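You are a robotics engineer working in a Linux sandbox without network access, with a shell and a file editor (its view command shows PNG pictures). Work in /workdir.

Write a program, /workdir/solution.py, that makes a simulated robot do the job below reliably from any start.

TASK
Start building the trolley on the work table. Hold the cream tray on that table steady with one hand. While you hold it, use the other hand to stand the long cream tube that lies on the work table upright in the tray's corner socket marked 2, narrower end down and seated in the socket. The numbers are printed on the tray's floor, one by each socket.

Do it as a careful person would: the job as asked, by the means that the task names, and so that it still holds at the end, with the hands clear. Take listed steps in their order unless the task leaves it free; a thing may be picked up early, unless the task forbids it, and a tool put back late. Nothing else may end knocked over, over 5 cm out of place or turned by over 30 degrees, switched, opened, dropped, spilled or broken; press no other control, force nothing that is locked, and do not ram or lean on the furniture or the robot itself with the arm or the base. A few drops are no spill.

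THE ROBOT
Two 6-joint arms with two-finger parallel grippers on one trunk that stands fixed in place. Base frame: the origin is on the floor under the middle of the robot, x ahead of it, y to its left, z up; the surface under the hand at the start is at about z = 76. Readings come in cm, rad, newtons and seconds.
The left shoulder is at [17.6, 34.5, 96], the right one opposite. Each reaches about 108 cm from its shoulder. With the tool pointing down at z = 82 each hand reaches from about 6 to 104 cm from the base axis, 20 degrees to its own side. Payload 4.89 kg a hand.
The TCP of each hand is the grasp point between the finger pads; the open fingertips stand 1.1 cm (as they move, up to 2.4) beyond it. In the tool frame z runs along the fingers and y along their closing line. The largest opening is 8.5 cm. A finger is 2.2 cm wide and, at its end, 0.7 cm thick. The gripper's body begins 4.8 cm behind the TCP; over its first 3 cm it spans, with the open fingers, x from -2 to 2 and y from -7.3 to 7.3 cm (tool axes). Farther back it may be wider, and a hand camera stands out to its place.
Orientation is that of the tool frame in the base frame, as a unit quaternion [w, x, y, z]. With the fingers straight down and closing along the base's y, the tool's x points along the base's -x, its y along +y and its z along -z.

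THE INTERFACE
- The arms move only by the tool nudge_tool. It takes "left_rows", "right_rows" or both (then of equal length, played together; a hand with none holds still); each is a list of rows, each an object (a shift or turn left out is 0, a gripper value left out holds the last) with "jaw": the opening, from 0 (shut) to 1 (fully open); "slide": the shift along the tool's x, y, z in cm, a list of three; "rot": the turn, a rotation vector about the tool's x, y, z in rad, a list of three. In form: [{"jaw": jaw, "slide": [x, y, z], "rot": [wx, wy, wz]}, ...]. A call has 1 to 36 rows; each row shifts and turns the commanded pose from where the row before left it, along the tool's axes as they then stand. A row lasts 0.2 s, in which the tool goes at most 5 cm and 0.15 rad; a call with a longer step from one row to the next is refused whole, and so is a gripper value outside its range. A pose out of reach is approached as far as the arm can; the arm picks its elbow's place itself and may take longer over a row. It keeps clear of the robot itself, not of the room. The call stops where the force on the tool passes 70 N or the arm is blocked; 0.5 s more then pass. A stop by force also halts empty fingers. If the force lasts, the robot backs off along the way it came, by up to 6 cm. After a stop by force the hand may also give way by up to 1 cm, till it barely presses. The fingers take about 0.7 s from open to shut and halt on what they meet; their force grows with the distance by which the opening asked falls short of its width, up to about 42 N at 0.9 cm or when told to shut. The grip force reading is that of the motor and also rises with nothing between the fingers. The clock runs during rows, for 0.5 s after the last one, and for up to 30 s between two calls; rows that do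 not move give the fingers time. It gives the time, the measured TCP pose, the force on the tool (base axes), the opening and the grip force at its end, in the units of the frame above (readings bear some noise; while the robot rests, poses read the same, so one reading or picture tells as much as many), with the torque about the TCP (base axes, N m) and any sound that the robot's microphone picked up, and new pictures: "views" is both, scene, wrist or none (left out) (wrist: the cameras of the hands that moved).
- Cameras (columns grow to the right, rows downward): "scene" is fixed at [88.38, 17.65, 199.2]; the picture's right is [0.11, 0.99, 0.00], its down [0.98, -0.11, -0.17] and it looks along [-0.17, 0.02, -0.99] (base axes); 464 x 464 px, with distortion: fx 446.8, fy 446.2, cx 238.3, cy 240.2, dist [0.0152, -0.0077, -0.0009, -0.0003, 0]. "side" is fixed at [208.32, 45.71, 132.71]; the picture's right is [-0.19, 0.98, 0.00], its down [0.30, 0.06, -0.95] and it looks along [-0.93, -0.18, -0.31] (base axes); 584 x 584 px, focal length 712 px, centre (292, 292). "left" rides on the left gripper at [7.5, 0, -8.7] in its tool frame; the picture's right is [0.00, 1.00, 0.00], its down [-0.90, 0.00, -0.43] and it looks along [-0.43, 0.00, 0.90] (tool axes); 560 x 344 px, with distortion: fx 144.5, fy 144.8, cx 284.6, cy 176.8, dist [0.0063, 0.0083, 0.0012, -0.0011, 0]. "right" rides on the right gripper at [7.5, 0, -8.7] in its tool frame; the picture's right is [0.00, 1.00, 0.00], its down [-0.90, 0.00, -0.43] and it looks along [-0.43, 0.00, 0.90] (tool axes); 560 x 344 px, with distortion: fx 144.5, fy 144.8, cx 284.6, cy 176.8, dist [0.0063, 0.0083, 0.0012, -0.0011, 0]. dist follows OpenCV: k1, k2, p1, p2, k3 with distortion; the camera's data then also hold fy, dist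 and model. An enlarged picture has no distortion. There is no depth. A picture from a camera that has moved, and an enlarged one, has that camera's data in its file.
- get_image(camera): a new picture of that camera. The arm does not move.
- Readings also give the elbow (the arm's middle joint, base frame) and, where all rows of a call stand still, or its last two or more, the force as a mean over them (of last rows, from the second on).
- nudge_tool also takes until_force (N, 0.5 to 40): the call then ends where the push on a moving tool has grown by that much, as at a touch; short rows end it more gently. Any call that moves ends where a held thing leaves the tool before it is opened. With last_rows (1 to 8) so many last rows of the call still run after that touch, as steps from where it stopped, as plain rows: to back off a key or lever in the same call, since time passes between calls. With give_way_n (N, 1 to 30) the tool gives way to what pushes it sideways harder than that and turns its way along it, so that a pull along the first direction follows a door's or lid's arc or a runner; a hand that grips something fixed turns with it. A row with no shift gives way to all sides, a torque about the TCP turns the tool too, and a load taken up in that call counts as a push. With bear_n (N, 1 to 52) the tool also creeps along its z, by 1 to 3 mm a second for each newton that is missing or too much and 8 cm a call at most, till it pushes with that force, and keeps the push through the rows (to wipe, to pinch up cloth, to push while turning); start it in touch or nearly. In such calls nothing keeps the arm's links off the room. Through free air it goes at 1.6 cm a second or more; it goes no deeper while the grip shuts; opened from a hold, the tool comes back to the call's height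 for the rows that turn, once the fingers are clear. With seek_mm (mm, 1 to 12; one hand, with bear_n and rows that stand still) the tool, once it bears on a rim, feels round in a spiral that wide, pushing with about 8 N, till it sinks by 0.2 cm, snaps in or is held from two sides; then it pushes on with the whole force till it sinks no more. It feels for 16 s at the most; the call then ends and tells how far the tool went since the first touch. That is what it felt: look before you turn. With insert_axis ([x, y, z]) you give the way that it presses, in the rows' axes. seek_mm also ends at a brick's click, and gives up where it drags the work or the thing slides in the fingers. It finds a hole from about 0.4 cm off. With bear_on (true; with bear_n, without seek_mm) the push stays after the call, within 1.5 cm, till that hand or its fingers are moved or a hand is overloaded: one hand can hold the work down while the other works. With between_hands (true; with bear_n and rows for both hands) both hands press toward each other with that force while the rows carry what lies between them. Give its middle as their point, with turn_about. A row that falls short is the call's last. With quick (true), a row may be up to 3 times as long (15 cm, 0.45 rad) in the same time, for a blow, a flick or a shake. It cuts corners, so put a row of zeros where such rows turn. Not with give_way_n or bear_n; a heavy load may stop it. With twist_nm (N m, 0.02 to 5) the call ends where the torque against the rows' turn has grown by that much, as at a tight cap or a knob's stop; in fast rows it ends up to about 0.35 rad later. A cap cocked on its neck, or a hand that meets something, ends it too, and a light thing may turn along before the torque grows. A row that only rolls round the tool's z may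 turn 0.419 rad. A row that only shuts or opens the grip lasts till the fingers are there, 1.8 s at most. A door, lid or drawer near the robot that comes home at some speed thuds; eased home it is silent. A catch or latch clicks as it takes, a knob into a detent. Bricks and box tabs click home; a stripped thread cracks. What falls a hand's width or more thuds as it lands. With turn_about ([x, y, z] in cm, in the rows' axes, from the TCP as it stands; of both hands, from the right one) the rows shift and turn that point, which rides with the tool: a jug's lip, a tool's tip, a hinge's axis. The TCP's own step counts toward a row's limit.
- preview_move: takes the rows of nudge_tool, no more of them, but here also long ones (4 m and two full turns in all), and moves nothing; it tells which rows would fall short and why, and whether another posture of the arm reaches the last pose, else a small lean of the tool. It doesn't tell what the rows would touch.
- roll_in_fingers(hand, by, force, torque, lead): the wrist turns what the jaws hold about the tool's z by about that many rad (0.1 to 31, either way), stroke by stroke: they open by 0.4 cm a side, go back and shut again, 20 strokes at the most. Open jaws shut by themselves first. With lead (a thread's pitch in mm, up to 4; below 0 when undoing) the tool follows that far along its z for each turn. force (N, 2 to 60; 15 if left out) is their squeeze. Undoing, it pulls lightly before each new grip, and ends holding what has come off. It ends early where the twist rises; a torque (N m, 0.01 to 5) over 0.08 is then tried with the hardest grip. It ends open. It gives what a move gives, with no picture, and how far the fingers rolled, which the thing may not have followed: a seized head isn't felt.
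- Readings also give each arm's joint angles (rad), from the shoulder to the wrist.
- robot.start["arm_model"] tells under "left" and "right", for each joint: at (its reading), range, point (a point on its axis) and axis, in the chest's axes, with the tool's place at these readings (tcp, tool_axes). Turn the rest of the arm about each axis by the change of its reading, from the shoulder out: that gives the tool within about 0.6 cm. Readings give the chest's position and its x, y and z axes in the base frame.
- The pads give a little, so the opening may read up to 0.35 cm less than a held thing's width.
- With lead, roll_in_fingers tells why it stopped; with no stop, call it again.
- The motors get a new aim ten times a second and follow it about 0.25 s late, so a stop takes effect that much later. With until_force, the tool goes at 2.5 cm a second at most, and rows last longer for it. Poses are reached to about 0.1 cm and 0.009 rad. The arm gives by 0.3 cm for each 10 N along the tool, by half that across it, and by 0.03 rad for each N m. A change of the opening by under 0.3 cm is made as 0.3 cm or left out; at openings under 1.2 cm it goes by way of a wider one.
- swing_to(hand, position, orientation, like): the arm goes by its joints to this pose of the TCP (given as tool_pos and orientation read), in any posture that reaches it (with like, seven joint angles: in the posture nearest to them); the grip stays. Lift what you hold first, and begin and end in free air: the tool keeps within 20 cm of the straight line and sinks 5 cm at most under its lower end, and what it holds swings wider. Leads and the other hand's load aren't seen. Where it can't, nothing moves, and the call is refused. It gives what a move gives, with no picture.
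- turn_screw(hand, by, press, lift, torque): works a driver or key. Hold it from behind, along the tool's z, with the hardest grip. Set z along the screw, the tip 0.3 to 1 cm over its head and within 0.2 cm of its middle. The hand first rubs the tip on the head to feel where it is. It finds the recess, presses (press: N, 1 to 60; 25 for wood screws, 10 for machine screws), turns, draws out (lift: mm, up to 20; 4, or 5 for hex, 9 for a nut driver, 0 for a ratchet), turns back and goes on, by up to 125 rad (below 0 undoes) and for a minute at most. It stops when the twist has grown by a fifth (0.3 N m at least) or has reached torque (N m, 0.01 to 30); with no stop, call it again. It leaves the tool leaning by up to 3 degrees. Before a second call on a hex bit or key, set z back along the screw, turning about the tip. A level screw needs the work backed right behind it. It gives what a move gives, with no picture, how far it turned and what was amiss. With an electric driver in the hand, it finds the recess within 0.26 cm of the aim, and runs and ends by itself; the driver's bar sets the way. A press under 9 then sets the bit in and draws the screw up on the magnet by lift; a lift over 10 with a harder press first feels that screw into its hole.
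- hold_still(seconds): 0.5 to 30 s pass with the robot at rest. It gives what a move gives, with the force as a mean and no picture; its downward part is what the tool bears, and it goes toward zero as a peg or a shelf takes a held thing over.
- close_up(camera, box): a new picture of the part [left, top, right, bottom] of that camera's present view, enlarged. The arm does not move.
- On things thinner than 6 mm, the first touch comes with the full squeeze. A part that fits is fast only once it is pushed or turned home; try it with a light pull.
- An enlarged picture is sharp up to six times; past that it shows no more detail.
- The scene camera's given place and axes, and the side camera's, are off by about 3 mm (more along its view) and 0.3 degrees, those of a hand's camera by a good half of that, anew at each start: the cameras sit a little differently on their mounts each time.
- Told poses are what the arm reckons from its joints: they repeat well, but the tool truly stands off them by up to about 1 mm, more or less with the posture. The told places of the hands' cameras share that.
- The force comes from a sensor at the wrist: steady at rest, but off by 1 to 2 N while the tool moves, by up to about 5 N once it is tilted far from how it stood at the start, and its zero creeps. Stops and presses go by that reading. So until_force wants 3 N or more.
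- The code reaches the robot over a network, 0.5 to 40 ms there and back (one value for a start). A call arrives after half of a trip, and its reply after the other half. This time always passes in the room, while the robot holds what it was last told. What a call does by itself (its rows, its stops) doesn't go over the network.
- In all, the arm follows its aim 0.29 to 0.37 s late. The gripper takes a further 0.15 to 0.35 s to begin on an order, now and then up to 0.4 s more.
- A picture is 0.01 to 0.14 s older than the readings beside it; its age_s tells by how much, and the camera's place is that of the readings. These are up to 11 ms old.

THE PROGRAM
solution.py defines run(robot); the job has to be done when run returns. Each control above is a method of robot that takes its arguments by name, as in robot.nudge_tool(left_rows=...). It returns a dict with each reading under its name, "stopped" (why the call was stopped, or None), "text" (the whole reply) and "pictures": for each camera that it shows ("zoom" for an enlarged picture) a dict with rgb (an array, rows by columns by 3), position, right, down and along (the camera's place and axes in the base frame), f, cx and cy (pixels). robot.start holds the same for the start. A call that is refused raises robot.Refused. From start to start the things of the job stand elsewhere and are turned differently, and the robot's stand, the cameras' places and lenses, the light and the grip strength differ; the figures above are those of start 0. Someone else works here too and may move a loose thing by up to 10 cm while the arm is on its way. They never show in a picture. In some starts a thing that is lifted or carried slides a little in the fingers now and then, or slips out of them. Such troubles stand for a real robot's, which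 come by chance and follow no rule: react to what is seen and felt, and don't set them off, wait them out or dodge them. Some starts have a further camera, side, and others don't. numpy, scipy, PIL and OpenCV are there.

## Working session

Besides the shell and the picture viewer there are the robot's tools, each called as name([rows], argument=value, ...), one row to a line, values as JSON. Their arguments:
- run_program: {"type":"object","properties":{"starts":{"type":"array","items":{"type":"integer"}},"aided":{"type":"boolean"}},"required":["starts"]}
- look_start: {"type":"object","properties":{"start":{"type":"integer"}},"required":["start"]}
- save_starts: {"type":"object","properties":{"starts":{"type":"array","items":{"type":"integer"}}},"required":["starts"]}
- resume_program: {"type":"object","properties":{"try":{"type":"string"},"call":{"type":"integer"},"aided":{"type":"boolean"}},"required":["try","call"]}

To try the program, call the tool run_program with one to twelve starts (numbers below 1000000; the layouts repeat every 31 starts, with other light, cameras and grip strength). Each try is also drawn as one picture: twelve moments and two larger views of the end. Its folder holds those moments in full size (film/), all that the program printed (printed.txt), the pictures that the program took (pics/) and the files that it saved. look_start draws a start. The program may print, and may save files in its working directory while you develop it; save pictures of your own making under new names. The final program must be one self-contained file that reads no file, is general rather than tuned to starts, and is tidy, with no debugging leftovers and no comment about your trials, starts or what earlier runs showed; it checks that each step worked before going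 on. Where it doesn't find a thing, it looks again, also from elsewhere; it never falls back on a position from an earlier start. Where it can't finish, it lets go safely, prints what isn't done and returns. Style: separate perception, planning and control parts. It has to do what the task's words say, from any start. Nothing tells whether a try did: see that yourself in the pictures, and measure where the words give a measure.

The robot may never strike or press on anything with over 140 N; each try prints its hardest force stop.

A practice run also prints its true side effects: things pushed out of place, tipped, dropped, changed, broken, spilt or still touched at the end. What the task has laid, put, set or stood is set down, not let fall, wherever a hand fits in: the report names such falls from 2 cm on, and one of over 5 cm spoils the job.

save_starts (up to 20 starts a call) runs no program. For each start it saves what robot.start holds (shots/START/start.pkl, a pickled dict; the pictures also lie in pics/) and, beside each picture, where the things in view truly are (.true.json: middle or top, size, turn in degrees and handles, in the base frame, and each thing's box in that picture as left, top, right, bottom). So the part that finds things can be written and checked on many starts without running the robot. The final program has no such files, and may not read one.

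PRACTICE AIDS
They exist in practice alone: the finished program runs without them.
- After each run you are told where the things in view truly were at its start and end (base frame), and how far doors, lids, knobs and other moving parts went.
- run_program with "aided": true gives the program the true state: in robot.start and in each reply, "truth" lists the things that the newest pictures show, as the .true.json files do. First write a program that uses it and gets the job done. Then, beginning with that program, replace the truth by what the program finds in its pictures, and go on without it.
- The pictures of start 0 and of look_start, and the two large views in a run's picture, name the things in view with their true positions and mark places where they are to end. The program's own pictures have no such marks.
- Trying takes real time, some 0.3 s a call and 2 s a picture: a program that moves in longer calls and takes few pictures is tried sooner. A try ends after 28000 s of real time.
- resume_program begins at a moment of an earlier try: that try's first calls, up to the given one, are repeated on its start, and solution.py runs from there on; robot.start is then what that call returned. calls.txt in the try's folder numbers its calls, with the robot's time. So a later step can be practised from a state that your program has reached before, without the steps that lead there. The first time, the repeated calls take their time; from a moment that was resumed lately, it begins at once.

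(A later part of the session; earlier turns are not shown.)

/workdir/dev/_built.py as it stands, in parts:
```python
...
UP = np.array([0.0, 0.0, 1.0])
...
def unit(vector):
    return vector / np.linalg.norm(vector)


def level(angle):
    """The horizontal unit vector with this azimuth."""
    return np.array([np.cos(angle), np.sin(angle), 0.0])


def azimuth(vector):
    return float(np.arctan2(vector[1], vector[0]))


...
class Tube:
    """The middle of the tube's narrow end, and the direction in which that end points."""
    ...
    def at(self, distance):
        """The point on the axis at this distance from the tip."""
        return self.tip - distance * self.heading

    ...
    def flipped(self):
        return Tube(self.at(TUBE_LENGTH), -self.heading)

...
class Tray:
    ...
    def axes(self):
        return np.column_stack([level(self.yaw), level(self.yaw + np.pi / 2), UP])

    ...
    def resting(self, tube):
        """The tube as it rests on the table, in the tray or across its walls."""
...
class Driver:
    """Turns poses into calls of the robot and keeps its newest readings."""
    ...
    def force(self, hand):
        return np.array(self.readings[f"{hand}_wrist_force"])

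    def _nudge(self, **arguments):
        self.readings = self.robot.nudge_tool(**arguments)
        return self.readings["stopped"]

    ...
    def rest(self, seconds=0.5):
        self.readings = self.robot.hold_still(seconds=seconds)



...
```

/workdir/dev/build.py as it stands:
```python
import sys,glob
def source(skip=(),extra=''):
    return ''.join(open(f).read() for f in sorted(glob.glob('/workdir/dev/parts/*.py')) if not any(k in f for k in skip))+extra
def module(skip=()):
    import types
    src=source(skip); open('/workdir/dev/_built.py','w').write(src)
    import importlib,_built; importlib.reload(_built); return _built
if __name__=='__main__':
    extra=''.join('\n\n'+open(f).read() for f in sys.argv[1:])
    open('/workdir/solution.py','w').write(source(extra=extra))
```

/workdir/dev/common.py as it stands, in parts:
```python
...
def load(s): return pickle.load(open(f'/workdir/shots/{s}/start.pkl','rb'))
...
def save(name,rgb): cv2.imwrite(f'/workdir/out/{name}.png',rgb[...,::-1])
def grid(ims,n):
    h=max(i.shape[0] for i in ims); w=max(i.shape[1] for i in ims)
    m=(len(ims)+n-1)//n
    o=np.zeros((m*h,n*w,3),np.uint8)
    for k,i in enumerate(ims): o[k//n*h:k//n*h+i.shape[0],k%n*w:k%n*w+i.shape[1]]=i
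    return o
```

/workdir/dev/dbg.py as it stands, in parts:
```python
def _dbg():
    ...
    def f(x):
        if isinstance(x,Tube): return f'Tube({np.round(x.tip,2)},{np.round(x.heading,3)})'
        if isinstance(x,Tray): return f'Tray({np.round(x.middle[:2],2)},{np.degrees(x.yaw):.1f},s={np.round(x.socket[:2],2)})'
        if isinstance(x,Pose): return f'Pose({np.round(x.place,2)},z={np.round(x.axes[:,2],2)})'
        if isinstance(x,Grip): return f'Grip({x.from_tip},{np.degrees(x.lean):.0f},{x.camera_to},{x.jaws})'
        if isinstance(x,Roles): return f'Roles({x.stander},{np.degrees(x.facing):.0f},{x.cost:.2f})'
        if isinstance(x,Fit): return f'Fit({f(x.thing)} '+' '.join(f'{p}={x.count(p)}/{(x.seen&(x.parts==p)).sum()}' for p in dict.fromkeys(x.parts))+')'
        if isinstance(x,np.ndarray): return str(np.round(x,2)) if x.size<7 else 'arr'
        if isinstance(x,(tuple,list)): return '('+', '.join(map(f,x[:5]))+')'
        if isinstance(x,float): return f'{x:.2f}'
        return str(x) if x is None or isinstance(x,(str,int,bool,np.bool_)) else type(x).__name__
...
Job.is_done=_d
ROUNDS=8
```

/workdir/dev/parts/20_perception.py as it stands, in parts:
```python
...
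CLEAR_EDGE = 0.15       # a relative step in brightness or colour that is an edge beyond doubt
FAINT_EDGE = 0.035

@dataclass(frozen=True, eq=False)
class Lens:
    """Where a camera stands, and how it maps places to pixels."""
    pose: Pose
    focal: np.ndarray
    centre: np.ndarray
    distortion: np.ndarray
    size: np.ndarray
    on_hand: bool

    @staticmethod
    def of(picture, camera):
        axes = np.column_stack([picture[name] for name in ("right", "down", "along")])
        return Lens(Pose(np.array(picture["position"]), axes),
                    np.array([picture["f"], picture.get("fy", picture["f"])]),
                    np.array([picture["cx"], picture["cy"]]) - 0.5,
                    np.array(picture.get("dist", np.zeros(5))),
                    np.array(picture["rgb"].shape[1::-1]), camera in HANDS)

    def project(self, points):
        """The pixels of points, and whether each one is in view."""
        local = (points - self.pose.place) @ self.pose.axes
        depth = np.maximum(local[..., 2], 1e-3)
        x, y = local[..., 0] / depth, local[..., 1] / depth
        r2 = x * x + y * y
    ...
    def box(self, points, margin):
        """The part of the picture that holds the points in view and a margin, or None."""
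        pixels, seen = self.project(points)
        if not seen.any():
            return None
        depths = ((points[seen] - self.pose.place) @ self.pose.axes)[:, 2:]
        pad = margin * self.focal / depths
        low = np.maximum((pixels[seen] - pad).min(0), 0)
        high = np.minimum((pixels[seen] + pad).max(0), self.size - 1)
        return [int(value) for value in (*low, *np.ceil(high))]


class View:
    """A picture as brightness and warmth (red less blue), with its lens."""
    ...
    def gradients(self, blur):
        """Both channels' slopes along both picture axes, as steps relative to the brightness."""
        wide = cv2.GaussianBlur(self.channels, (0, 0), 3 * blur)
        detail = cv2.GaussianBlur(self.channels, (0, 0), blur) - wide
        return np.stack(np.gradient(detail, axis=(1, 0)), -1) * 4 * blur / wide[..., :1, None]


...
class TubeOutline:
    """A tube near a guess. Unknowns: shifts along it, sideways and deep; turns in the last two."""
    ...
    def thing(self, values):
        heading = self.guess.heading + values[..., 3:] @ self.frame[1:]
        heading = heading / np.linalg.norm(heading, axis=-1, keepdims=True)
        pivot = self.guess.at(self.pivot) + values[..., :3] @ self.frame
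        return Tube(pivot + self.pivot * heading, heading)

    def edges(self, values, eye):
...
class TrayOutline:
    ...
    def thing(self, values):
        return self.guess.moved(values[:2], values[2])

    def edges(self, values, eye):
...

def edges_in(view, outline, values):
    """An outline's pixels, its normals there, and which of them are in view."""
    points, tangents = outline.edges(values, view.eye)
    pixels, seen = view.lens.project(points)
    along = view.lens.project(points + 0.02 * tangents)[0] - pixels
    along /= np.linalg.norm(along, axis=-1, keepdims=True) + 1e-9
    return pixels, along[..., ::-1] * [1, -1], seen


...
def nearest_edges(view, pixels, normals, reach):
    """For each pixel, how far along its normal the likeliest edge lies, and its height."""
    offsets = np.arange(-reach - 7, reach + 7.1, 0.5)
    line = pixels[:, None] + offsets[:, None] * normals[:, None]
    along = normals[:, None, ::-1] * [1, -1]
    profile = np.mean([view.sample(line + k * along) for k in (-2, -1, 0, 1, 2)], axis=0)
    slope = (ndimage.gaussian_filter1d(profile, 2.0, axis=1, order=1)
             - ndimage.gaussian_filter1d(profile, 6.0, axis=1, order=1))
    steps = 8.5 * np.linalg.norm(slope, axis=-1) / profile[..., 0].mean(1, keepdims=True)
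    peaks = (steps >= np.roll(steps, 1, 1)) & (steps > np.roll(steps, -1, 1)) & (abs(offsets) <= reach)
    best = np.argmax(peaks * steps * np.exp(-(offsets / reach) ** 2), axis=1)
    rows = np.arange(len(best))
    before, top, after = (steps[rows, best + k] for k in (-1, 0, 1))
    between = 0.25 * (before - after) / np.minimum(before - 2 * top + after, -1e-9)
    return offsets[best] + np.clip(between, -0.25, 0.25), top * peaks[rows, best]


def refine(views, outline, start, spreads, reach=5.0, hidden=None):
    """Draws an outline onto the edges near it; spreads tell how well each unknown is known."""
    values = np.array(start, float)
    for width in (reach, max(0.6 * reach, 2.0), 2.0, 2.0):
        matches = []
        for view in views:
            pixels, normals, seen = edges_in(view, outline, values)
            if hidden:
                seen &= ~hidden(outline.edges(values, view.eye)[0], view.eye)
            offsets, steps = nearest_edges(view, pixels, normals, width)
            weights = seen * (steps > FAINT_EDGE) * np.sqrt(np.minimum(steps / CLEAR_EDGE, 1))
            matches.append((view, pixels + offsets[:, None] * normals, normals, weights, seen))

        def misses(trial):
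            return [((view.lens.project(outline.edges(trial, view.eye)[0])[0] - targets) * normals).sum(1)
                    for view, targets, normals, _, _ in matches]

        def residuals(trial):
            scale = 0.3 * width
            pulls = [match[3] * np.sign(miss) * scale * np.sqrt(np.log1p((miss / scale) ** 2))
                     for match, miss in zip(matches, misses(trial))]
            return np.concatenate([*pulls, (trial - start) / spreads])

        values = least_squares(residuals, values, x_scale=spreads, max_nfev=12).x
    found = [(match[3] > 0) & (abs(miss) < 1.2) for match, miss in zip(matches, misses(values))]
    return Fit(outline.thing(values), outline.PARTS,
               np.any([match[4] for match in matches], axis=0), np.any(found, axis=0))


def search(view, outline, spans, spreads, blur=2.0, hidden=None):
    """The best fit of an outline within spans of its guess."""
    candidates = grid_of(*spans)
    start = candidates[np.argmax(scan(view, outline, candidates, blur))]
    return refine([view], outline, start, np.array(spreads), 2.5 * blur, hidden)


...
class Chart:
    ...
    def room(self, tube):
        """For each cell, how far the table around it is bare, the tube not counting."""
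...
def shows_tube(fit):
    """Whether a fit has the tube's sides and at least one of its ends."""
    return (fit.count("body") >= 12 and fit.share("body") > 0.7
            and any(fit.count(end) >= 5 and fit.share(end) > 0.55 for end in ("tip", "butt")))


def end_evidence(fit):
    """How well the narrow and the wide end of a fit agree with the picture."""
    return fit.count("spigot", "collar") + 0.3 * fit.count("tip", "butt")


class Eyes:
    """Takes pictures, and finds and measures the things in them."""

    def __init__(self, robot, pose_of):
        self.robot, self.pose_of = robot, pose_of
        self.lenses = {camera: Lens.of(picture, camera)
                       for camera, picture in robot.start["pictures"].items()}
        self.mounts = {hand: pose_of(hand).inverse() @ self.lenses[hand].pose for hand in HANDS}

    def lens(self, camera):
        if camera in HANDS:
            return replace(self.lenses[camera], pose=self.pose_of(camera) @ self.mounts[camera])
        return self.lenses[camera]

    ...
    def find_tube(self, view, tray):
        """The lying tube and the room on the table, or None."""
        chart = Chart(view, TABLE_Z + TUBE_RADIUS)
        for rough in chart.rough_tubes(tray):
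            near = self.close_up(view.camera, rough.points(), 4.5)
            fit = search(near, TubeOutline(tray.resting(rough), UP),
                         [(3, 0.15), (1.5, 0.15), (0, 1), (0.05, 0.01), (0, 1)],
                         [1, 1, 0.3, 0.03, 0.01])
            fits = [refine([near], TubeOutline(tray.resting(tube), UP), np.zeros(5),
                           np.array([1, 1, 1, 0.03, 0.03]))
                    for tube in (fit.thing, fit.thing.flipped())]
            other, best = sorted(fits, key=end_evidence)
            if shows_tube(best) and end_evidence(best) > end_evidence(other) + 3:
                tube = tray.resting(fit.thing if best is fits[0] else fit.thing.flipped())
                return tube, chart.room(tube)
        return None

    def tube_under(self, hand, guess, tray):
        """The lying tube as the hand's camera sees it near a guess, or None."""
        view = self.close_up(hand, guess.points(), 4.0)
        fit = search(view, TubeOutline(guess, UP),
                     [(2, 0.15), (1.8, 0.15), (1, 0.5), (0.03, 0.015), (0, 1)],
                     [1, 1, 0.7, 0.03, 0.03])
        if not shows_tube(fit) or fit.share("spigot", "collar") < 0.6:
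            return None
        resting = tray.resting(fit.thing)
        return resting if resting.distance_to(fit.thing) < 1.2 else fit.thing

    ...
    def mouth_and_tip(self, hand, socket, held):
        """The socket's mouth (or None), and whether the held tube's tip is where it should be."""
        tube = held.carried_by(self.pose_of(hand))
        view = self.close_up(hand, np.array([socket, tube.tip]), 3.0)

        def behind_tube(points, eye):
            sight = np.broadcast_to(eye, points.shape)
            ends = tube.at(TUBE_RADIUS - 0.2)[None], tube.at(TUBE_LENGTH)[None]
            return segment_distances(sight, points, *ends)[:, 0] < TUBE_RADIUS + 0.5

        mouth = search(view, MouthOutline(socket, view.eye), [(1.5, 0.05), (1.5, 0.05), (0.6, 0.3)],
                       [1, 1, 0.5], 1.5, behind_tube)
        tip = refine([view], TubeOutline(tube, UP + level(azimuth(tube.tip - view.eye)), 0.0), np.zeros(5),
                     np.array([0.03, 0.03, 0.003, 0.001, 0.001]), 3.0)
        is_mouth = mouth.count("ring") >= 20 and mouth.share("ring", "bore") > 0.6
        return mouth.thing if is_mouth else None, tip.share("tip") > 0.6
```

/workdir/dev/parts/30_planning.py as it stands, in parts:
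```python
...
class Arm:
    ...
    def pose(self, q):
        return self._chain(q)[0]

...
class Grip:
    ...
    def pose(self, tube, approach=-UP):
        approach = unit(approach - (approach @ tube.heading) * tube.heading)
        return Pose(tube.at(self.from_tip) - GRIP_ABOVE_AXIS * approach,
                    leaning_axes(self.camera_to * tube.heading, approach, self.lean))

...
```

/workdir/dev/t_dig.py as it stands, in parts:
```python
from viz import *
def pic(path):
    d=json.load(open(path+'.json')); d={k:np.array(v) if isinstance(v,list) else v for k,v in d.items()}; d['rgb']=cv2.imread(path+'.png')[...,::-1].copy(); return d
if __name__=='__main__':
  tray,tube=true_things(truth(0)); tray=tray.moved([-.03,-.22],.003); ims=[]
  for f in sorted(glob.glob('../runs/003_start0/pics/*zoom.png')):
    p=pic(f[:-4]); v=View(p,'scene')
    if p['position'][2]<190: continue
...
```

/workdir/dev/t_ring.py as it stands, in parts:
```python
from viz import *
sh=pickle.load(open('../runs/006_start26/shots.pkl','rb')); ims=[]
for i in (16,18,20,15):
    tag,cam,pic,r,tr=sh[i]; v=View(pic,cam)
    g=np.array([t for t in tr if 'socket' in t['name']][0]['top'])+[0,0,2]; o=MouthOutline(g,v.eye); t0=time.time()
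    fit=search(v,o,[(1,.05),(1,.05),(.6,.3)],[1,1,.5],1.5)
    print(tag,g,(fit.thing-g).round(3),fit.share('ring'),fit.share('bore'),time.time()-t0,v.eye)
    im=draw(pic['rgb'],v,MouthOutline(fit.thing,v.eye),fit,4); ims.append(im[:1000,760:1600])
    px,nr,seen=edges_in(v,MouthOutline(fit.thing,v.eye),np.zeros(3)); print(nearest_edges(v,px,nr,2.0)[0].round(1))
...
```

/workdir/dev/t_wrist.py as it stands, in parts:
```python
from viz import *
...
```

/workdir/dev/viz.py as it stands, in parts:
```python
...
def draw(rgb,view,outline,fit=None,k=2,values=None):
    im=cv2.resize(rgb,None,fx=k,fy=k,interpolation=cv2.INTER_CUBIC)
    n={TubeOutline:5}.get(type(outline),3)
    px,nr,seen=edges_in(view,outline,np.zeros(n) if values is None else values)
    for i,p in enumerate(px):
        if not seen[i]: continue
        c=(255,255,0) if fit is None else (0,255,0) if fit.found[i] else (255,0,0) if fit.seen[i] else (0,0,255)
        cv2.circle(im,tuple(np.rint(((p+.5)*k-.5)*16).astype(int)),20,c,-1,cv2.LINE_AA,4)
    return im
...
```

```bash
cd /workdir/dev; python - <<'E'
p='parts/20_perception.py'; s=open(p).read()
a=s.index('@dataclass(frozen=True, eq=False)\nclass Fit:'); b=s.index('def edges_in(')
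s=s[:a]+'''@dataclass(frozen=True, eq=False)
class Fit:
    """A fitted thing, which points of its outline were in view, and how far each missed an edge."""
    thing: object
    parts: np.ndarray
    seen: np.ndarray
    misses: np.ndarray

    def _misses(self, parts):
        return self.misses[self.seen & np.isin(self.parts, parts)]

    def count(self, *parts):
        return int((self._misses(parts) < 1.2).sum())

    def share(self, *parts):
        return self.count(*parts) / max(1, len(self._misses(parts)))

    def error(self, *parts):
        """The mean miss in pixels, a point with no edge counting as two."""
        misses = np.minimum(self._misses(parts), 2.0)
        return float(misses.mean()) if len(misses) else 2.0


'''+s[b:]
a=s.index('def refine('); b=s.index('def search(')
s=s[:a]+'''def refine(view, outline, start, spreads, reach=5.0, hidden=None):
    """Draws an outline onto the edges near it; spreads tell how well each unknown is known."""
    values = start = np.zeros(len(spreads)) + start
    for width in (reach, max(0.6 * reach, 2.0), 2.0, 2.0):
        pixels, normals, seen = edges_in(view, outline, values)
        if hidden:
            seen &= ~hidden(outline.edges(values, view.eye)[0], view.eye)
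        offsets, steps = nearest_edges(view, pixels, normals, width)
        weights = seen * (steps > FAINT_EDGE) * np.sqrt(np.minimum(steps / CLEAR_EDGE, 1))

        def misses(trial):
            moved = view.lens.project(outline.edges(trial, view.eye)[0])[0]
            return ((moved - pixels) * normals).sum(1) - offsets

        def residuals(trial):
            miss = misses(trial) / (0.3 * width)
            pulls = weights * 0.3 * width * np.sign(miss) * np.sqrt(np.log1p(miss ** 2))
            return np.r_[pulls, (trial - start) / spreads]

        values = least_squares(residuals, values, x_scale=spreads, max_nfev=12).x
    return Fit(outline.thing(values), outline.PARTS, seen,
               np.where(weights > 0, abs(misses(values)), np.inf))


'''+s[b:]
s=s.replace("return refine([view], outline, start, np.array(spreads), 2.5 * blur, hidden)","return refine(view, outline, start, spreads, 2.5 * blur, hidden)")
a=s.index('def end_evidence('); b=s.index('class Eyes:')
s=s[:a]+'''def right_way_round(view, tube):
    """The tube or its reverse, whichever has its ends' widths as in the picture; or None."""
    errors = [refine(view, TubeOutline(guess, UP), 0, [1, 1, 1, 0.03, 0.005]).error("spigot", "collar")
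              for guess in (tube, tube.flipped())]
    if max(errors) < 1.5 * min(errors) + 0.1:
        return None
    return tube if errors[0] < errors[1] else tube.flipped()


'''+s[b:]
a=s.index('            fits = [refine([near]'); b=s.index('        return None\n\n    def tube_under')
s=s[:a]+'''            tube = right_way_round(near, fit.thing) if shows_tube(fit) else None
            if tube:
                return tray.resting(tube), chart.room(tube)
'''+s[b:]
s=s.replace('''if not shows_tube(fit) or fit.share("spigot", "collar") < 0.6:''','''if not shows_tube(fit) or fit.error("spigot", "collar") > 1.0:''')
s=s.replace('''refine([view], TubeOutline(tube, UP + level(azimuth(tube.tip - view.eye)), 0.0), np.zeros(5),
                     np.array([0.03, 0.03, 0.003, 0.001, 0.001]), 3.0)''','''refine(view, TubeOutline(tube, tube.tip - view.eye, 0.0), 0,
                     [0.03, 0.03, 0.003, 0.001, 0.001], 3.0)''')
open(p,'w').write(s)
s=open('dbg.py').read()
s=s.replace("{(x.seen&(x.parts==p)).sum()}'","{(x.seen&(x.parts==p)).sum()}:{x.error(p):.2f}'").replace('ROUNDS=8','ROUNDS=6')
open('dbg.py','w').write(s)
s=open('viz.py').read().replace("fit.found[i]","fit.misses[i]<1.2")
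s+='''
def pic(path):
    d=json.load(open(path+'.json')); d={k:np.array(v) if isinstance(v,list) else v for k,v in d.items()}; d['rgb']=cv2.imread(path+'.png')[...,::-1].copy(); return d
def pics(run): return [f[:-4] for f in sorted(glob.glob(f'/workdir/runs/{run}/pics/*.png'))]
def fs(x): return ' '.join(f'{p}={x.count(p)}/{(x.seen&(x.parts==p)).sum()}:{x.error(p):.2f}' for p in dict.fromkeys(x.parts))
'''
open('viz.py','w').write(s)
E
ls ../runs/009_start26/pics | head -20; head -50 ../runs/009_start0/printed.txt | cut -c1-220
python - <<'E'
from viz import *
for run,n,T in(('009_start26',3,Tube(np.array([55.46,-1.03,77.39]),unit(np.array([-.828,.56,0])))),('009_start0',44,Tube(np.array([77.07,-3.64,77.46]),unit(np.array([.704,.71,0]))))):
    f=[p for p in pics(run) if 'zoom' in p][-1]; v=View(pic(f),'scene')
    for g in (T,T.flipped()): print(fs(refine(v,TubeOutline(g,UP),0,[1,1,1,.03,.005])))
E
```

```text
000_left.json
000_left.png
000_right.json
000_right.png
000_scene.json
000_scene.png
000_side.json
000_side.png
004_scene.json
004_scene.png
005_zoom.json
005_zoom.png
006_zoom.json
006_zoom.png
009_scene.json
009_scene.png
010_zoom.json
010_zoom.png
011_scene.json
011_scene.png
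withdraw 
  | t=2.1 left n=7 [41.37, 62.04, 107.85] F=[-0.5, -0.2, -0.4] w=8.51 g=0.0 
  | t=6.0 right n=16 [41.41, -62.0, 107.88] F=[-0.4, 0.8, -0.1] w=8.51 g=0.0 
is_done 
is_done -> False
survey 
  # pic 1 scene f=447
    # pic 2 scene f=903
    refine -> Fit(Tray([92.95 36.94],174.2,s=[79.07 63.48]) ring=69/80 wall=96/96)
  find_tray -> Tray([92.95 36.94],174.2,s=[106.82  10.39])
    # pic 3 scene f=1439
    refine -> Fit(Tube([56.06 -5.88 77.55],[-0.829  0.559  0.001]) body=88/88 spigot=12/12 collar=12/12 tip=11/11 butt=11/11)
    refine -> Fit(Tube([56.06 -5.89 77.52],[-0.829  0.559  0.001]) body=88/88 spigot=12/12 collar=12/12 tip=11/11 butt=11/11)
    refine -> Fit(Tube([ 84.3  -24.88  77.56],[ 0.83  -0.558  0.001]) body=88/88 spigot=12/12 collar=11/12 tip=11/11 butt=11/11)
  find_tube -> None
  # pic 4 scene f=447
    # pic 5 scene f=1439
    refine -> Fit(Tube([56.06 -5.88 77.55],[-0.829  0.559  0.001]) body=88/88 spigot=12/12 collar=12/12 tip=11/11 butt=11/11)
    refine -> Fit(Tube([56.06 -5.89 77.51],[-0.83   0.559  0.001]) body=88/88 spigot=12/12 collar=12/12 tip=11/11 butt=11/11)
    refine -> Fit(Tube([ 84.3  -24.87  77.58],[ 0.83  -0.558  0.002]) body=88/88 spigot=8/12 collar=12/12 tip=11/11 butt=11/11)
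  find_tube -> (Tube([56.06 -5.88 77.76],[-0.829  0.559  0.   ]), Room)
take right Grip(17.0,30,-1,8.5)
  | t=15.7 right n=3 [41.43, -61.98, 107.87] F=[-0.6, 1.2, 0.0] w=8.51 g=0.1 
  | t=22.0 right n=28 [70.22, -15.34, 87.73] F=[3.0, 0.2, 0.0] w=8.51 g=0.1 
    # pic 6 right f=344
    refine -> Fit(Tube([56.21 -5.53 77.99],[-0.827  0.562  0.004]) body=40/40 spigot=0/0 collar=12/12 tip=0/0 butt=11/11)
  tube_under -> Tube([56.21 -5.53 77.76],[-0.827  0.562  0.   ])
  | t=25.5 right n=11 [70.23, -15.15, 82.22] F=[2.5, 0.0, 0.6] w=8.51 g=0.1 
    # pic 7 right f=262
    refine -> Fit(Tube([56.26 -5.55 77.99],[-0.827  0.563  0.003]) body=38/38 spigot=0/0 collar=12/12 tip=0/0 butt=11/11)
  tube_under -> Tube([56.26 -5.55 77.76],[-0.827  0.563  0.   ])
  | t=28.2 right n=7 [70.31, -15.17, 78.77] F=[2.1, 0.7, -0.2] w=8.51 g=0.0 
    # pic 8 right f=224
    refine -> Fit(Tube([56.24 -5.55 78.04],[-0.827  0.562  0.003]) body=38/38 spigot=0/0 collar=12/12 tip=0/0 butt=6/6)
  tube_under -> Tube([56.24 -5.55 77.76],[-0.827  0.562  0.   ])
  | t=30.9 right n=3 [70.3, -15.17, 78.77] F=[1.8, 0.5, 1.0] w=3.44 g=41.6 
  | t=33.0 right n=7 [70.35, -15.19, 87.71] F=[2.2, 1.0, -1.8] w=3.44 g=41.7 
  measure_held 
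      # pic 9 right f=237
      refine -> Fit(Tube([56.28 -5.56 86.92],[-0.827  0.562  0.001]) body=38/38 spigot=0/0 collar=12/12 tip=0/0 butt=6/6)
    tube_in -> Tube([-15.13  -0.06  -7.89],[-0.864 -0.001 -0.503])
lay Tube([ 53.14 -27.39  77.76],[-0.707 -0.707  0.   ])
  | t=41.0 right n=36 [67.87, -15.66, 96.23] F=[0.5, -1.4, -1.1] w=3.44 g=41.6 
  | t=45.7 right n=20 [65.15, -15.34, 87.79] F=[0.3, -1.6, -1.3] w=3.44 g=41.8 
  | t=49.8 right n=17 [65.21, -15.32, 79.52] F=[-0.3, -1.8, -0.8] w=3.44 g=41.8 
  | t=51.6 right n=6 [65.21, -15.33, 78.81] F=[-0.9, -1.5, -0.6] w=3.44 g=41.6 stopped in row 6 (right hand): the force
  | t=53.7 right n=3 [65.19, -15.32, 78.79] F=[-0.6, -1.3, -1.3] w=8.51 g=0.1 
withdraw 
  | t=55.6 right n=6 [65.21, -15.32, 87.49] F=[-0.8, -2.3, -1.1] w=8.51 g=0.0 
  | t=60.0 right n=19 [41.38, -61.88, 108.13] F=[0.1, 0.9, -0.1] w=8.51 g=0.1 
body=88/88:0.12 spigot=12/12:0.03 collar=12/12:0.14 tip=11/11:0.09 butt=11/11:0.08
body=88/88:0.12 spigot=12/12:0.31 collar=12/12:0.33 tip=11/11:0.05 butt=11/11:0.28
body=88/88:0.11 spigot=12/12:0.09 collar=12/12:0.09 tip=11/11:0.18 butt=10/11:0.47
body=88/88:0.15 spigot=12/12:0.02 collar=12/12:0.16 tip=11/11:0.14 butt=11/11:0.10
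```

```bash
cd /workdir/dev; python - <<'E'
from viz import *
ims=[]
for run,n,T in(('009_start26',3,Tube(np.array([55.46,-1.03,77.39]),unit(np.array([-.828,.56,0])))),('009_start0',44,Tube(np.array([77.07,-3.64,77.46]),unit(np.array([.704,.71,0]))))):
    f=[p for p in pics(run) if 'zoom' in p][-1]; P=pic(f); v=View(P,'scene')
    for g in (T,T.flipped()):
        fit=refine(v,TubeOutline(g,UP),0,[1,1,1,.03,.005]); im=draw(P['rgb'],v,TubeOutline(fit.thing,UP),fit,6)
        for d in (1,33):
            u=(v.lens.project(T.at(d))[0]*6).astype(int); ims.append(cv2.getRectSubPix(im,(450,450),tuple(map(float,u))))
save('a',grid(ims,4))
E
```

```text
(no output)
```

View /workdir/out/a.png

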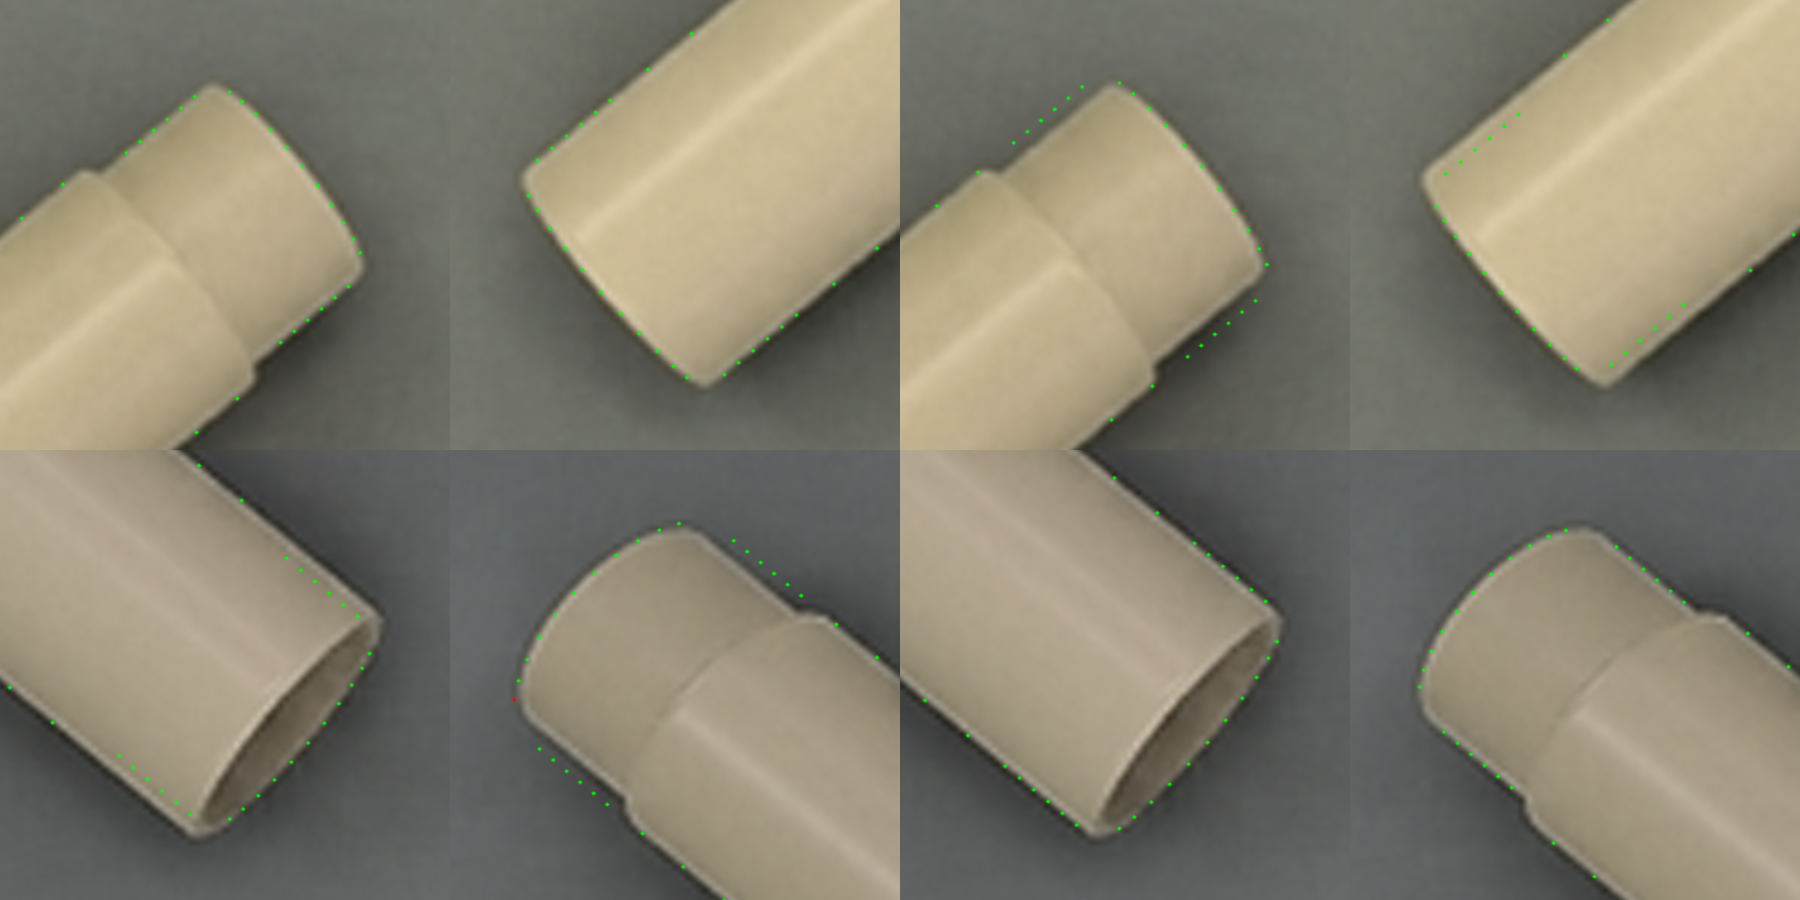

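```bash
cd /workdir/dev; python - <<'E'
p='parts/20_perception.py'; s=open(p).read()
s=s.replace('''        """Both channels' slopes along both picture axes, as steps relative to the brightness."""
        wide = cv2.GaussianBlur(self.channels, (0, 0), 3 * blur)
        detail = cv2.GaussianBlur(self.channels, (0, 0), blur) - wide
        return np.stack(np.gradient(detail, axis=(1, 0)), -1) * 4 * blur / wide[..., :1, None]
''','''        """Both channels' sharp slopes along both picture axes, as steps relative to the brightness."""
        blurred = [cv2.GaussianBlur(self.channels, (0, 0), size) for size in (blur, 3 * blur)]
        narrow, wide = (np.stack(np.gradient(image, axis=(1, 0)), -1) for image in blurred)
        sharpness = 1 - (np.linalg.norm(wide, axis=(2, 3), keepdims=True)
                         / (np.linalg.norm(narrow, axis=(2, 3), keepdims=True) + 1e-6))
        return narrow * np.maximum(sharpness, 0) * 4 * blur / blurred[1][..., :1, None]
''')
s=s.replace('''    slope = (ndimage.gaussian_filter1d(profile, 2.0, axis=1, order=1)
             - ndimage.gaussian_filter1d(profile, 6.0, axis=1, order=1))
    steps = 8.5 * np.linalg.norm(slope, axis=-1) / profile[..., 0].mean(1, keepdims=True)
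    peaks = (steps >= np.roll(steps, 1, 1)) & (steps > np.roll(steps, -1, 1)) & (abs(offsets) <= reach)
''','''    narrow, wide = (np.linalg.norm(ndimage.gaussian_filter1d(profile, blur, axis=1, order=1), axis=-1)
                    for blur in (2.0, 6.0))
    steps = 8.5 * np.maximum(narrow - wide, 0) / profile[..., 0].mean(1, keepdims=True)
    peaks = ((steps >= np.roll(steps, 1, 1)) & (steps > np.roll(steps, -1, 1)) & (abs(offsets) <= reach)
             & (steps > 0.3 * ndimage.maximum_filter1d(steps, 17, axis=1)))
''')
open(p,'w').write(s)
E
python - <<'E'
from viz import *
for run,n,T in(('009_start26',3,Tube(np.array([55.46,-1.03,77.39]),unit(np.array([-.828,.56,0])))),('009_start0',44,Tube(np.array([77.07,-3.64,77.46]),unit(np.array([.704,.71,0]))))):
    f=[p for p in pics(run) if 'zoom' in p][-1]; v=View(pic(f),'scene')
    for g in (T,T.flipped()): print(fs(refine(v,TubeOutline(g,UP),0,[1,1,1,.03,.005])))
E
python t_wrist.py | tail -n +5; python t_ring.py | grep hover; python build.py dbg.py
```

```text
body=88/88:0.12 spigot=12/12:0.03 collar=12/12:0.14 tip=11/11:0.09 butt=11/11:0.08
body=88/88:0.12 spigot=0/12:2.00 collar=0/12:2.00 tip=11/11:0.05 butt=11/11:0.28
body=88/88:0.11 spigot=0/12:2.00 collar=0/12:2.00 tip=11/11:0.17 butt=10/11:0.47
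body=88/88:0.15 spigot=12/12:0.02 collar=12/12:0.16 tip=11/11:0.15 butt=11/11:0.10
004_start24 gripped 144 dtip [ 0.3   0.13 -0.09] dhead [ 0.002  0.002 -0.003] ['1.00/24', '1.00/12', '1.00/11'] 3.44 0.4
004_start24 gripped 253 dtip [ 0.31  0.13 -0.05] dhead [ 0.002  0.003 -0.004] ['1.00/24', '1.00/12', '1.00/11'] 3.44 0.4
004_start24 lifted 144 dtip [ 0.31  0.17 -0.09] dhead [ 0.007  0.003 -0.011] ['1.00/24', '1.00/12', '1.00/11'] 3.44 0.4
004_start24 lifted 253 dtip [ 0.32  0.17 -0.03] dhead [ 0.003  0.003 -0.006] ['1.00/24', '1.00/12', '1.00/11'] 3.44 0.4
006_start12 gripped 144 dtip [-0.06 -0.09  0.  ] dhead [ 0.001  0.001 -0.002] ['1.00/24', '1.00/12', '1.00/11'] 3.45 0.4
006_start12 gripped 253 dtip [-0.05 -0.1   0.03] dhead [-0.  0.  0.] ['1.00/24', '1.00/12', '1.00/11'] 3.45 0.4
006_start20 gripped 144 dtip [-0.03  0.22  0.21] dhead [-0.002  0.001  0.004] ['1.00/24', '1.00/12', '1.00/11'] 3.43 0.4
006_start20 gripped 253 dtip [0.   0.2  0.27] dhead [-0.003  0.     0.006] ['1.00/24', '1.00/12', '1.00/11'] 3.43 0.4
006_start26 gripped 144 dtip [-0.03 -0.07 -0.29] dhead [ 0.004 -0.001 -0.007] ['1.00/22', '1.00/12', '1.00/11'] 3.44 0.4
006_start26 gripped 253 dtip [-0.02 -0.08 -0.27] dhead [ 0.006 -0.001 -0.01 ] ['1.00/22', '1.00/12', '1.00/11'] 3.44 0.4
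006_start26 lifted 144 dtip [-0.04 -0.01 -0.2 ] dhead [-0.     0.001  0.   ] ['1.00/22', '1.00/12', '1.00/11'] 3.44 0.4
006_start26 lifted 253 dtip [-0.04 -0.02 -0.26] dhead [ 0.005 -0.    -0.008] ['1.00/22', '1.00/12', '1.00/11'] 3.44 0.4
006_start26 wait 144 dtip [0.06 0.09 0.68] dhead [-0.045  0.011  0.071] ['0.92/22', '1.00/12', '0.82/9'] 3.44 0.4
006_start26 wait 253 dtip [-0.03  0.01 -0.15] dhead [-0.    -0.001  0.   ] ['1.00/24', '0.75/9', '0.91/10'] 3.44 0.4
006_start26 hover4 144 dtip [ 0.05 -0.04  0.23] dhead [-0.017 -0.002  0.028] ['0.92/22', '1.00/12', '1.00/11'] 3.44 0.4
006_start26 hover4 515 dtip [ 0.02 -0.07  0.05] dhead [-0.018 -0.01   0.029] ['0.00/0', '0.92/11', '0.91/10'] 3.44 0.4
006_start26 hover1.5 144 dtip [ 0.05 -0.02  0.24] dhead [-0.02  -0.002  0.033] ['0.96/23', '1.00/12', '1.00/11'] 3.44 0.4
006_start26 hover1.5 515 dtip [-0.02 -0.05  0.08] dhead [-0.037 -0.008  0.059] ['0.00/0', '1.00/12', '0.73/8'] 3.44 0.4
006_start26 hover0.5 144 dtip [0.08 0.02 0.3 ] dhead [-0.019  0.001  0.032] ['0.96/23', '0.92/11', '0.91/10'] 3.44 0.4
006_start26 hover0.5 515 dtip [-0.03  0.   -0.23] dhead [-0.013  0.002  0.022] ['0.00/0', '0.67/8', '1.00/11'] 3.44 0.4
hover4 [62.5 11.3 80.5] [-0.24  -0.153  0.239] 0.8833333333333333 1.0 0.18429064750671387 [52.68  3.72 94.4 ]
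hover1.5 [62.5 11.3 80.5] [-0.27  -0.149  0.261] 0.6833333333333333 0.36666666666666664 0.19330644607543945 [52.66  3.72 91.98]
hover0.5 [62.5 11.3 80.5] [-0.301 -0.181  0.275] 0.7 0.3333333333333333 0.17762112617492676 [52.65  3.86 90.94]
hover4 [62.5 11.3 80.5] [-0.015  0.015 -0.115] 0.9833333333333333 0.4666666666666667 0.192307710647583 [52.68  3.72 94.4 ]
```

run_program(starts=[26,0])

```text
start 26: the program ran to its end; ended at 78 s after 39 calls; force stops 0; side effects: none; picture: runs/010_start26/film.png
truly, at the start (base frame, cm): base tray middle [83.3, 32.8, 78.3], turned -77.0 degrees; trolley post middle [70.2, -10.1, 77.7], turned -124.0 degrees; base tray socket number 2 top [62.6, 11.1, 78.5], turned -77.0 degrees
truly, at the end (base frame, cm): base tray middle [83.3, 32.6, 78.3], turned -77.0 degrees; trolley post middle [62.6, 10.9, 95.5], turned 26.0 degrees; base tray socket number 2 top [62.6, 10.9, 78.5], turned -77.0 degrees
t n=3 [41.31, 61.99, 107.86] F=[1.0, 0.9, 0.4] w=5.04 g=0.1 
    | t=38.9 left n=11 [60.32, 44.89, 88.74] F=[1.2, 1.4, 0.5] w=5.04 g=0.1 
      # pic 9 left f=144
      refine -> Fit(Tray([83.42 32.51],102.7,s=[62.65 10.93]) ring=16/20:0.74 wall=26/26:0.08)
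    tray_under -> Tray([83.42 32.51],102.7,s=[62.65 10.93])
    | t=42.1 left n=12 [61.13, 45.12, 83.39] F=[1.3, 0.4, 0.1] w=5.04 g=0.0 
      # pic 10 left f=144
      refine -> Fit(Tray([83.32 32.47],102.5,s=[62.5  10.93]) ring=15/20:0.70 wall=15/15:0.22)
    tray_under -> Tray([83.32 32.47],102.5,s=[62.5  10.93])
    | t=44.5 left n=8 [61.11, 45.12, 79.74] F=[0.9, 1.4, 0.0] w=5.04 g=0.0 
    | t=46.4 left n=3 [61.1, 45.11, 79.77] F=[0.9, 1.4, 0.4] w=1.84 g=29.3 
  hold_tray -> Tray([83.32 32.47],102.5,s=[62.5  10.93])
  insert [62.5  10.93 80.5 ] Roles(right,36,0.24)
    find_mouth [62.5  10.93 80.5 ] 0.63
      | t=48.7 right n=8 [61.68, 10.38, 95.66] F=[-0.3, 0.8, 0.0] w=3.44 g=29.6 
        # pic 11 right f=506
        refine -> Fit([62.48 10.78 80.77] ring=49/56:0.53 bore=30/30:0.28)
        refine -> Fit(Tube([62.42 11.03 83.75],[-0.002  0.008 -1.   ]) body=2/4:1.00 spigot=6/12:1.04 collar=0/0:2.00 tip=11/11:0.52 butt=0/0:2.00)
      mouth_and_tip -> ([62.48 10.78 80.77], True)
    find_mouth -> [62.48 10.78 80.77]
    | t=51.0 right n=5 [61.8, 10.19, 93.29] F=[-0.6, 1.8, 0.3] w=3.44 g=29.9 
    | t=51.9 right n=1 [61.66, 10.29, 93.4] F=[-0.3, 0.9, 0.6] w=3.44 g=30.0 
    | t=52.8 right n=1 [61.7, 10.2, 93.39] F=[-0.8, 0.5, 0.4] w=3.44 g=29.6 
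    press [62.48 10.78 80.77] 0.63 2.60 6 0.15
      | t=57.1 right n=22 [61.66, 10.21, 91.14] F=[0.5, 0.8, 1.6] w=3.44 g=29.4 stopped in row 19 (right hand): the forc
    press -> 1.61
    press [62.48 10.78 80.77] 0.63 3.20 18.00 0.10
      | t=61.1 right n=16 [61.78, 10.28, 90.6] F=[1.3, 1.0, 0.9] w=3.44 g=29.7 stopped in row 16 (right hand): the forc
    press -> 2.14
  insert -> [62.48 10.78 80.77]
  | t=63.6 right n=3 [61.7, 10.17, 90.6] F=[0.0, 0.5, 0.6] w=8.53 g=0.1 
  | t=66.3 right n=10 [54.44, 4.81, 93.57] F=[-0.1, 0.1, 0.7] w=8.53 g=0.1 
# pic 12 right f=548
withdraw 
  | t=68.2 left n=3 [61.0, 45.06, 79.8] F=[0.9, 1.4, 0.7] w=4.96 g=0.0 
  | t=70.1 left n=6 [61.04, 45.07, 87.44] F=[1.0, 1.1, 0.1] w=5.0 g=0.0 
  | t=72.9 left n=11 [41.41, 61.87, 107.99] F=[1.5, 0.8, -0.2] w=4.96 g=0.0 
  | t=78.4 right n=24 [41.65, -62.13, 107.61] F=[0.6, 0.6, 0.2] w=8.53 g=0.1 
# pic 13 scene f=2251
is_done 
is_done -> True
The tube stands seated in socket 2.

start 0: the program ran to its end; ended at 163 s after 71 calls; force stops 0; side effects: none; picture: runs/010_start0/film.png
truly, at the start (base frame, cm): base tray middle [93.0, 37.2, 78.3], turned -6.0 degrees; trolley post middle [70.2, -15.1, 77.7], turned -124.0 degrees; base tray socket number 2 top [106.8, 10.6, 78.5], turned -6.0 degrees
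truly, at the end (base frame, cm): base tray middle [93.0, 37.2, 78.3], turned -6.0 degrees; trolley post middle [106.9, 10.7, 95.5], turned -55.0 degrees; base tray socket number 2 top [106.9, 10.7, 78.5], turned -6.0 degrees
    | t=118.8 right n=33 [79.79, 12.44, 88.64] F=[1.9, -1.0, 0.1] w=5.03 g=0.0 
      # pic 22 right f=144
      refine -> Fit(Tray([94.14 37.09],174.0,s=[107.91  10.49]) ring=8/20:1.37 wall=39/41:0.22)
    tray_under -> Tray([94.14 37.09],174.0,s=[107.91  10.49])
    | t=121.8 right n=11 [81.03, 12.61, 83.28] F=[1.8, -0.7, -0.5] w=5.03 g=0.1 
      # pic 23 right f=144
      refine -> Fit(Tray([93.55 37.1 ],174.0,s=[107.34  10.51]) ring=3/3:0.12 wall=19/19:0.11)
    tray_under -> Tray([93.55 37.1 ],174.0,s=[107.34  10.51])
    | t=124.2 right n=8 [80.45, 12.68, 79.91] F=[2.1, -0.1, -0.1] w=5.03 g=0.0 
    | t=126.0 right n=3 [80.46, 12.66, 79.92] F=[2.5, -1.5, 0.0] w=1.85 g=42.6 
  hold_tray -> Tray([93.55 37.1 ],174.0,s=[107.34  10.51])
  insert [107.34  10.51  80.5 ] Roles(left,-45,5.07)
    find_mouth [107.34  10.51  80.5 ] -0.79
      | t=128.3 left n=8 [106.48, 11.32, 95.59] F=[-0.9, -1.2, -3.0] w=3.44 g=41.9 
        # pic 24 left f=510
        refine -> Fit([107.01  10.5   80.78] ring=54/60:0.51 bore=28/30:0.52)
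        refine -> Fit(Tube([107.4   10.49  83.7 ],[-0.     0.003 -1.   ]) body=4/4:0.16 spigot=12/12:0.08 collar=0/0:2.00 tip=10/11:0.45 butt=0/0:2.00)
      mouth_and_tip -> ([107.01  10.5   80.78], True)
    find_mouth -> [107.01  10.5   80.78]
    | t=130.4 left n=5 [106.05, 11.37, 93.27] F=[-0.6, -1.9, -2.5] w=3.44 g=42.0 
    | t=131.3 left n=1 [106.06, 11.38, 93.26] F=[-0.8, -1.7, -2.1] w=3.44 g=42.0 
    | t=132.2 left n=1 [106.06, 11.37, 93.22] F=[-0.3, -2.0, -2.4] w=3.44 g=42.1 
    press [107.01  10.5   80.78] -0.79 2.60 6 0.15
      | t=136.7 left n=22 [106.06, 11.41, 91.17] F=[-0.2, -2.3, -1.2] w=3.44 g=42.1 stopped in row 20 (left hand): the force
    press -> 1.48
    press [107.01  10.5   80.78] -0.79 3.20 18.00 0.10
      | t=140.9 left n=18 [106.14, 11.4, 90.67] F=[-2.4, -0.5, 15.1] w=3.44 g=42.2 
    press -> 1.98
  insert -> [107.01  10.5   80.78]
  | t=143.8 left n=3 [106.13, 11.42, 90.65] F=[-0.8, -1.8, -2.2] w=8.51 g=0.0 
  | t=146.5 left n=10 [99.83, 17.65, 92.54] F=[-0.1, -1.8, -2.7] w=8.51 g=0.1 
# pic 25 left f=541
withdraw 
  | t=148.2 right n=3 [80.48, 12.68, 79.93] F=[2.7, -0.4, -0.1] w=5.03 g=0.2 
  | t=150.1 right n=6 [80.45, 12.67, 87.45] F=[1.4, -0.7, -1.5] w=5.03 g=0.1 
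  | t=155.6 left n=24 [41.19, 61.85, 107.88] F=[0.1, -0.2, 0.3] w=8.51 g=0.1 
  | t=162.8 right n=33 [41.67, -62.04, 107.89] F=[0.5, 0.7, -0.3] w=5.03 g=0.1 
# pic 26 scene f=2664
is_done 
is_done -> True
The tube stands seated in socket 2.
```

```bash
cd /workdir/dev; cat ../runs/010_start26/calls.txt | sed -n 24,40p | cut -c1-200; cat ../runs/010_start0/calls.txt | sed -n 52,64p | cut -c1-160; cat > exp4.py <<'E'
def run(robot):
    D=Driver(robot); h='right' if robot.start['right_grip_width']>3 and robot.start['right_grip_width']<4 else 'left'
    D.rest(); f0=D.force(h); p=D.pose(h)
    def step(dz):
        D._nudge(**{h+'_rows':[{'slide':(p.axes.T@(dz*UP)).tolist()},{},{},{}]})
        r=D.readings; print(dz,r[h+'_tool_pos'],(D.force(h)-f0).round(1),r[h+'_grip_width'],[l for l in r['text'].split('\n') if not l.startswith(('t:','left_','right_','chest','left joints','right joints'))])
    for dz in [-.4]*3+[-.15]*18+[.15]*16: step(dz)
E
python build.py exp4.py
```

```text
24 46.4 s nudge_tool
25 48.7 s nudge_tool
26 48.7 s close_up
27 51.0 s nudge_tool
28 51.9 s nudge_tool
29 52.8 s nudge_tool
30 57.1 s nudge_tool
31 61.1 s nudge_tool
32 63.6 s nudge_tool
33 66.3 s nudge_tool
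34 66.3 s close_up
35 68.2 s nudge_tool
36 70.1 s nudge_tool
37 72.9 s nudge_tool
38 78.4 s nudge_tool
39 78.4 s close_up
52 118.8 s get_image
53 121.8 s nudge_tool
54 121.8 s get_image
55 124.2 s nudge_tool
56 126.0 s nudge_tool
57 128.3 s nudge_tool
58 128.3 s close_up
59 130.4 s nudge_tool
60 131.3 s nudge_tool
61 132.2 s nudge_tool
62 136.7 s nudge_tool
63 140.9 s nudge_tool
64 143.8 s nudge_tool
```

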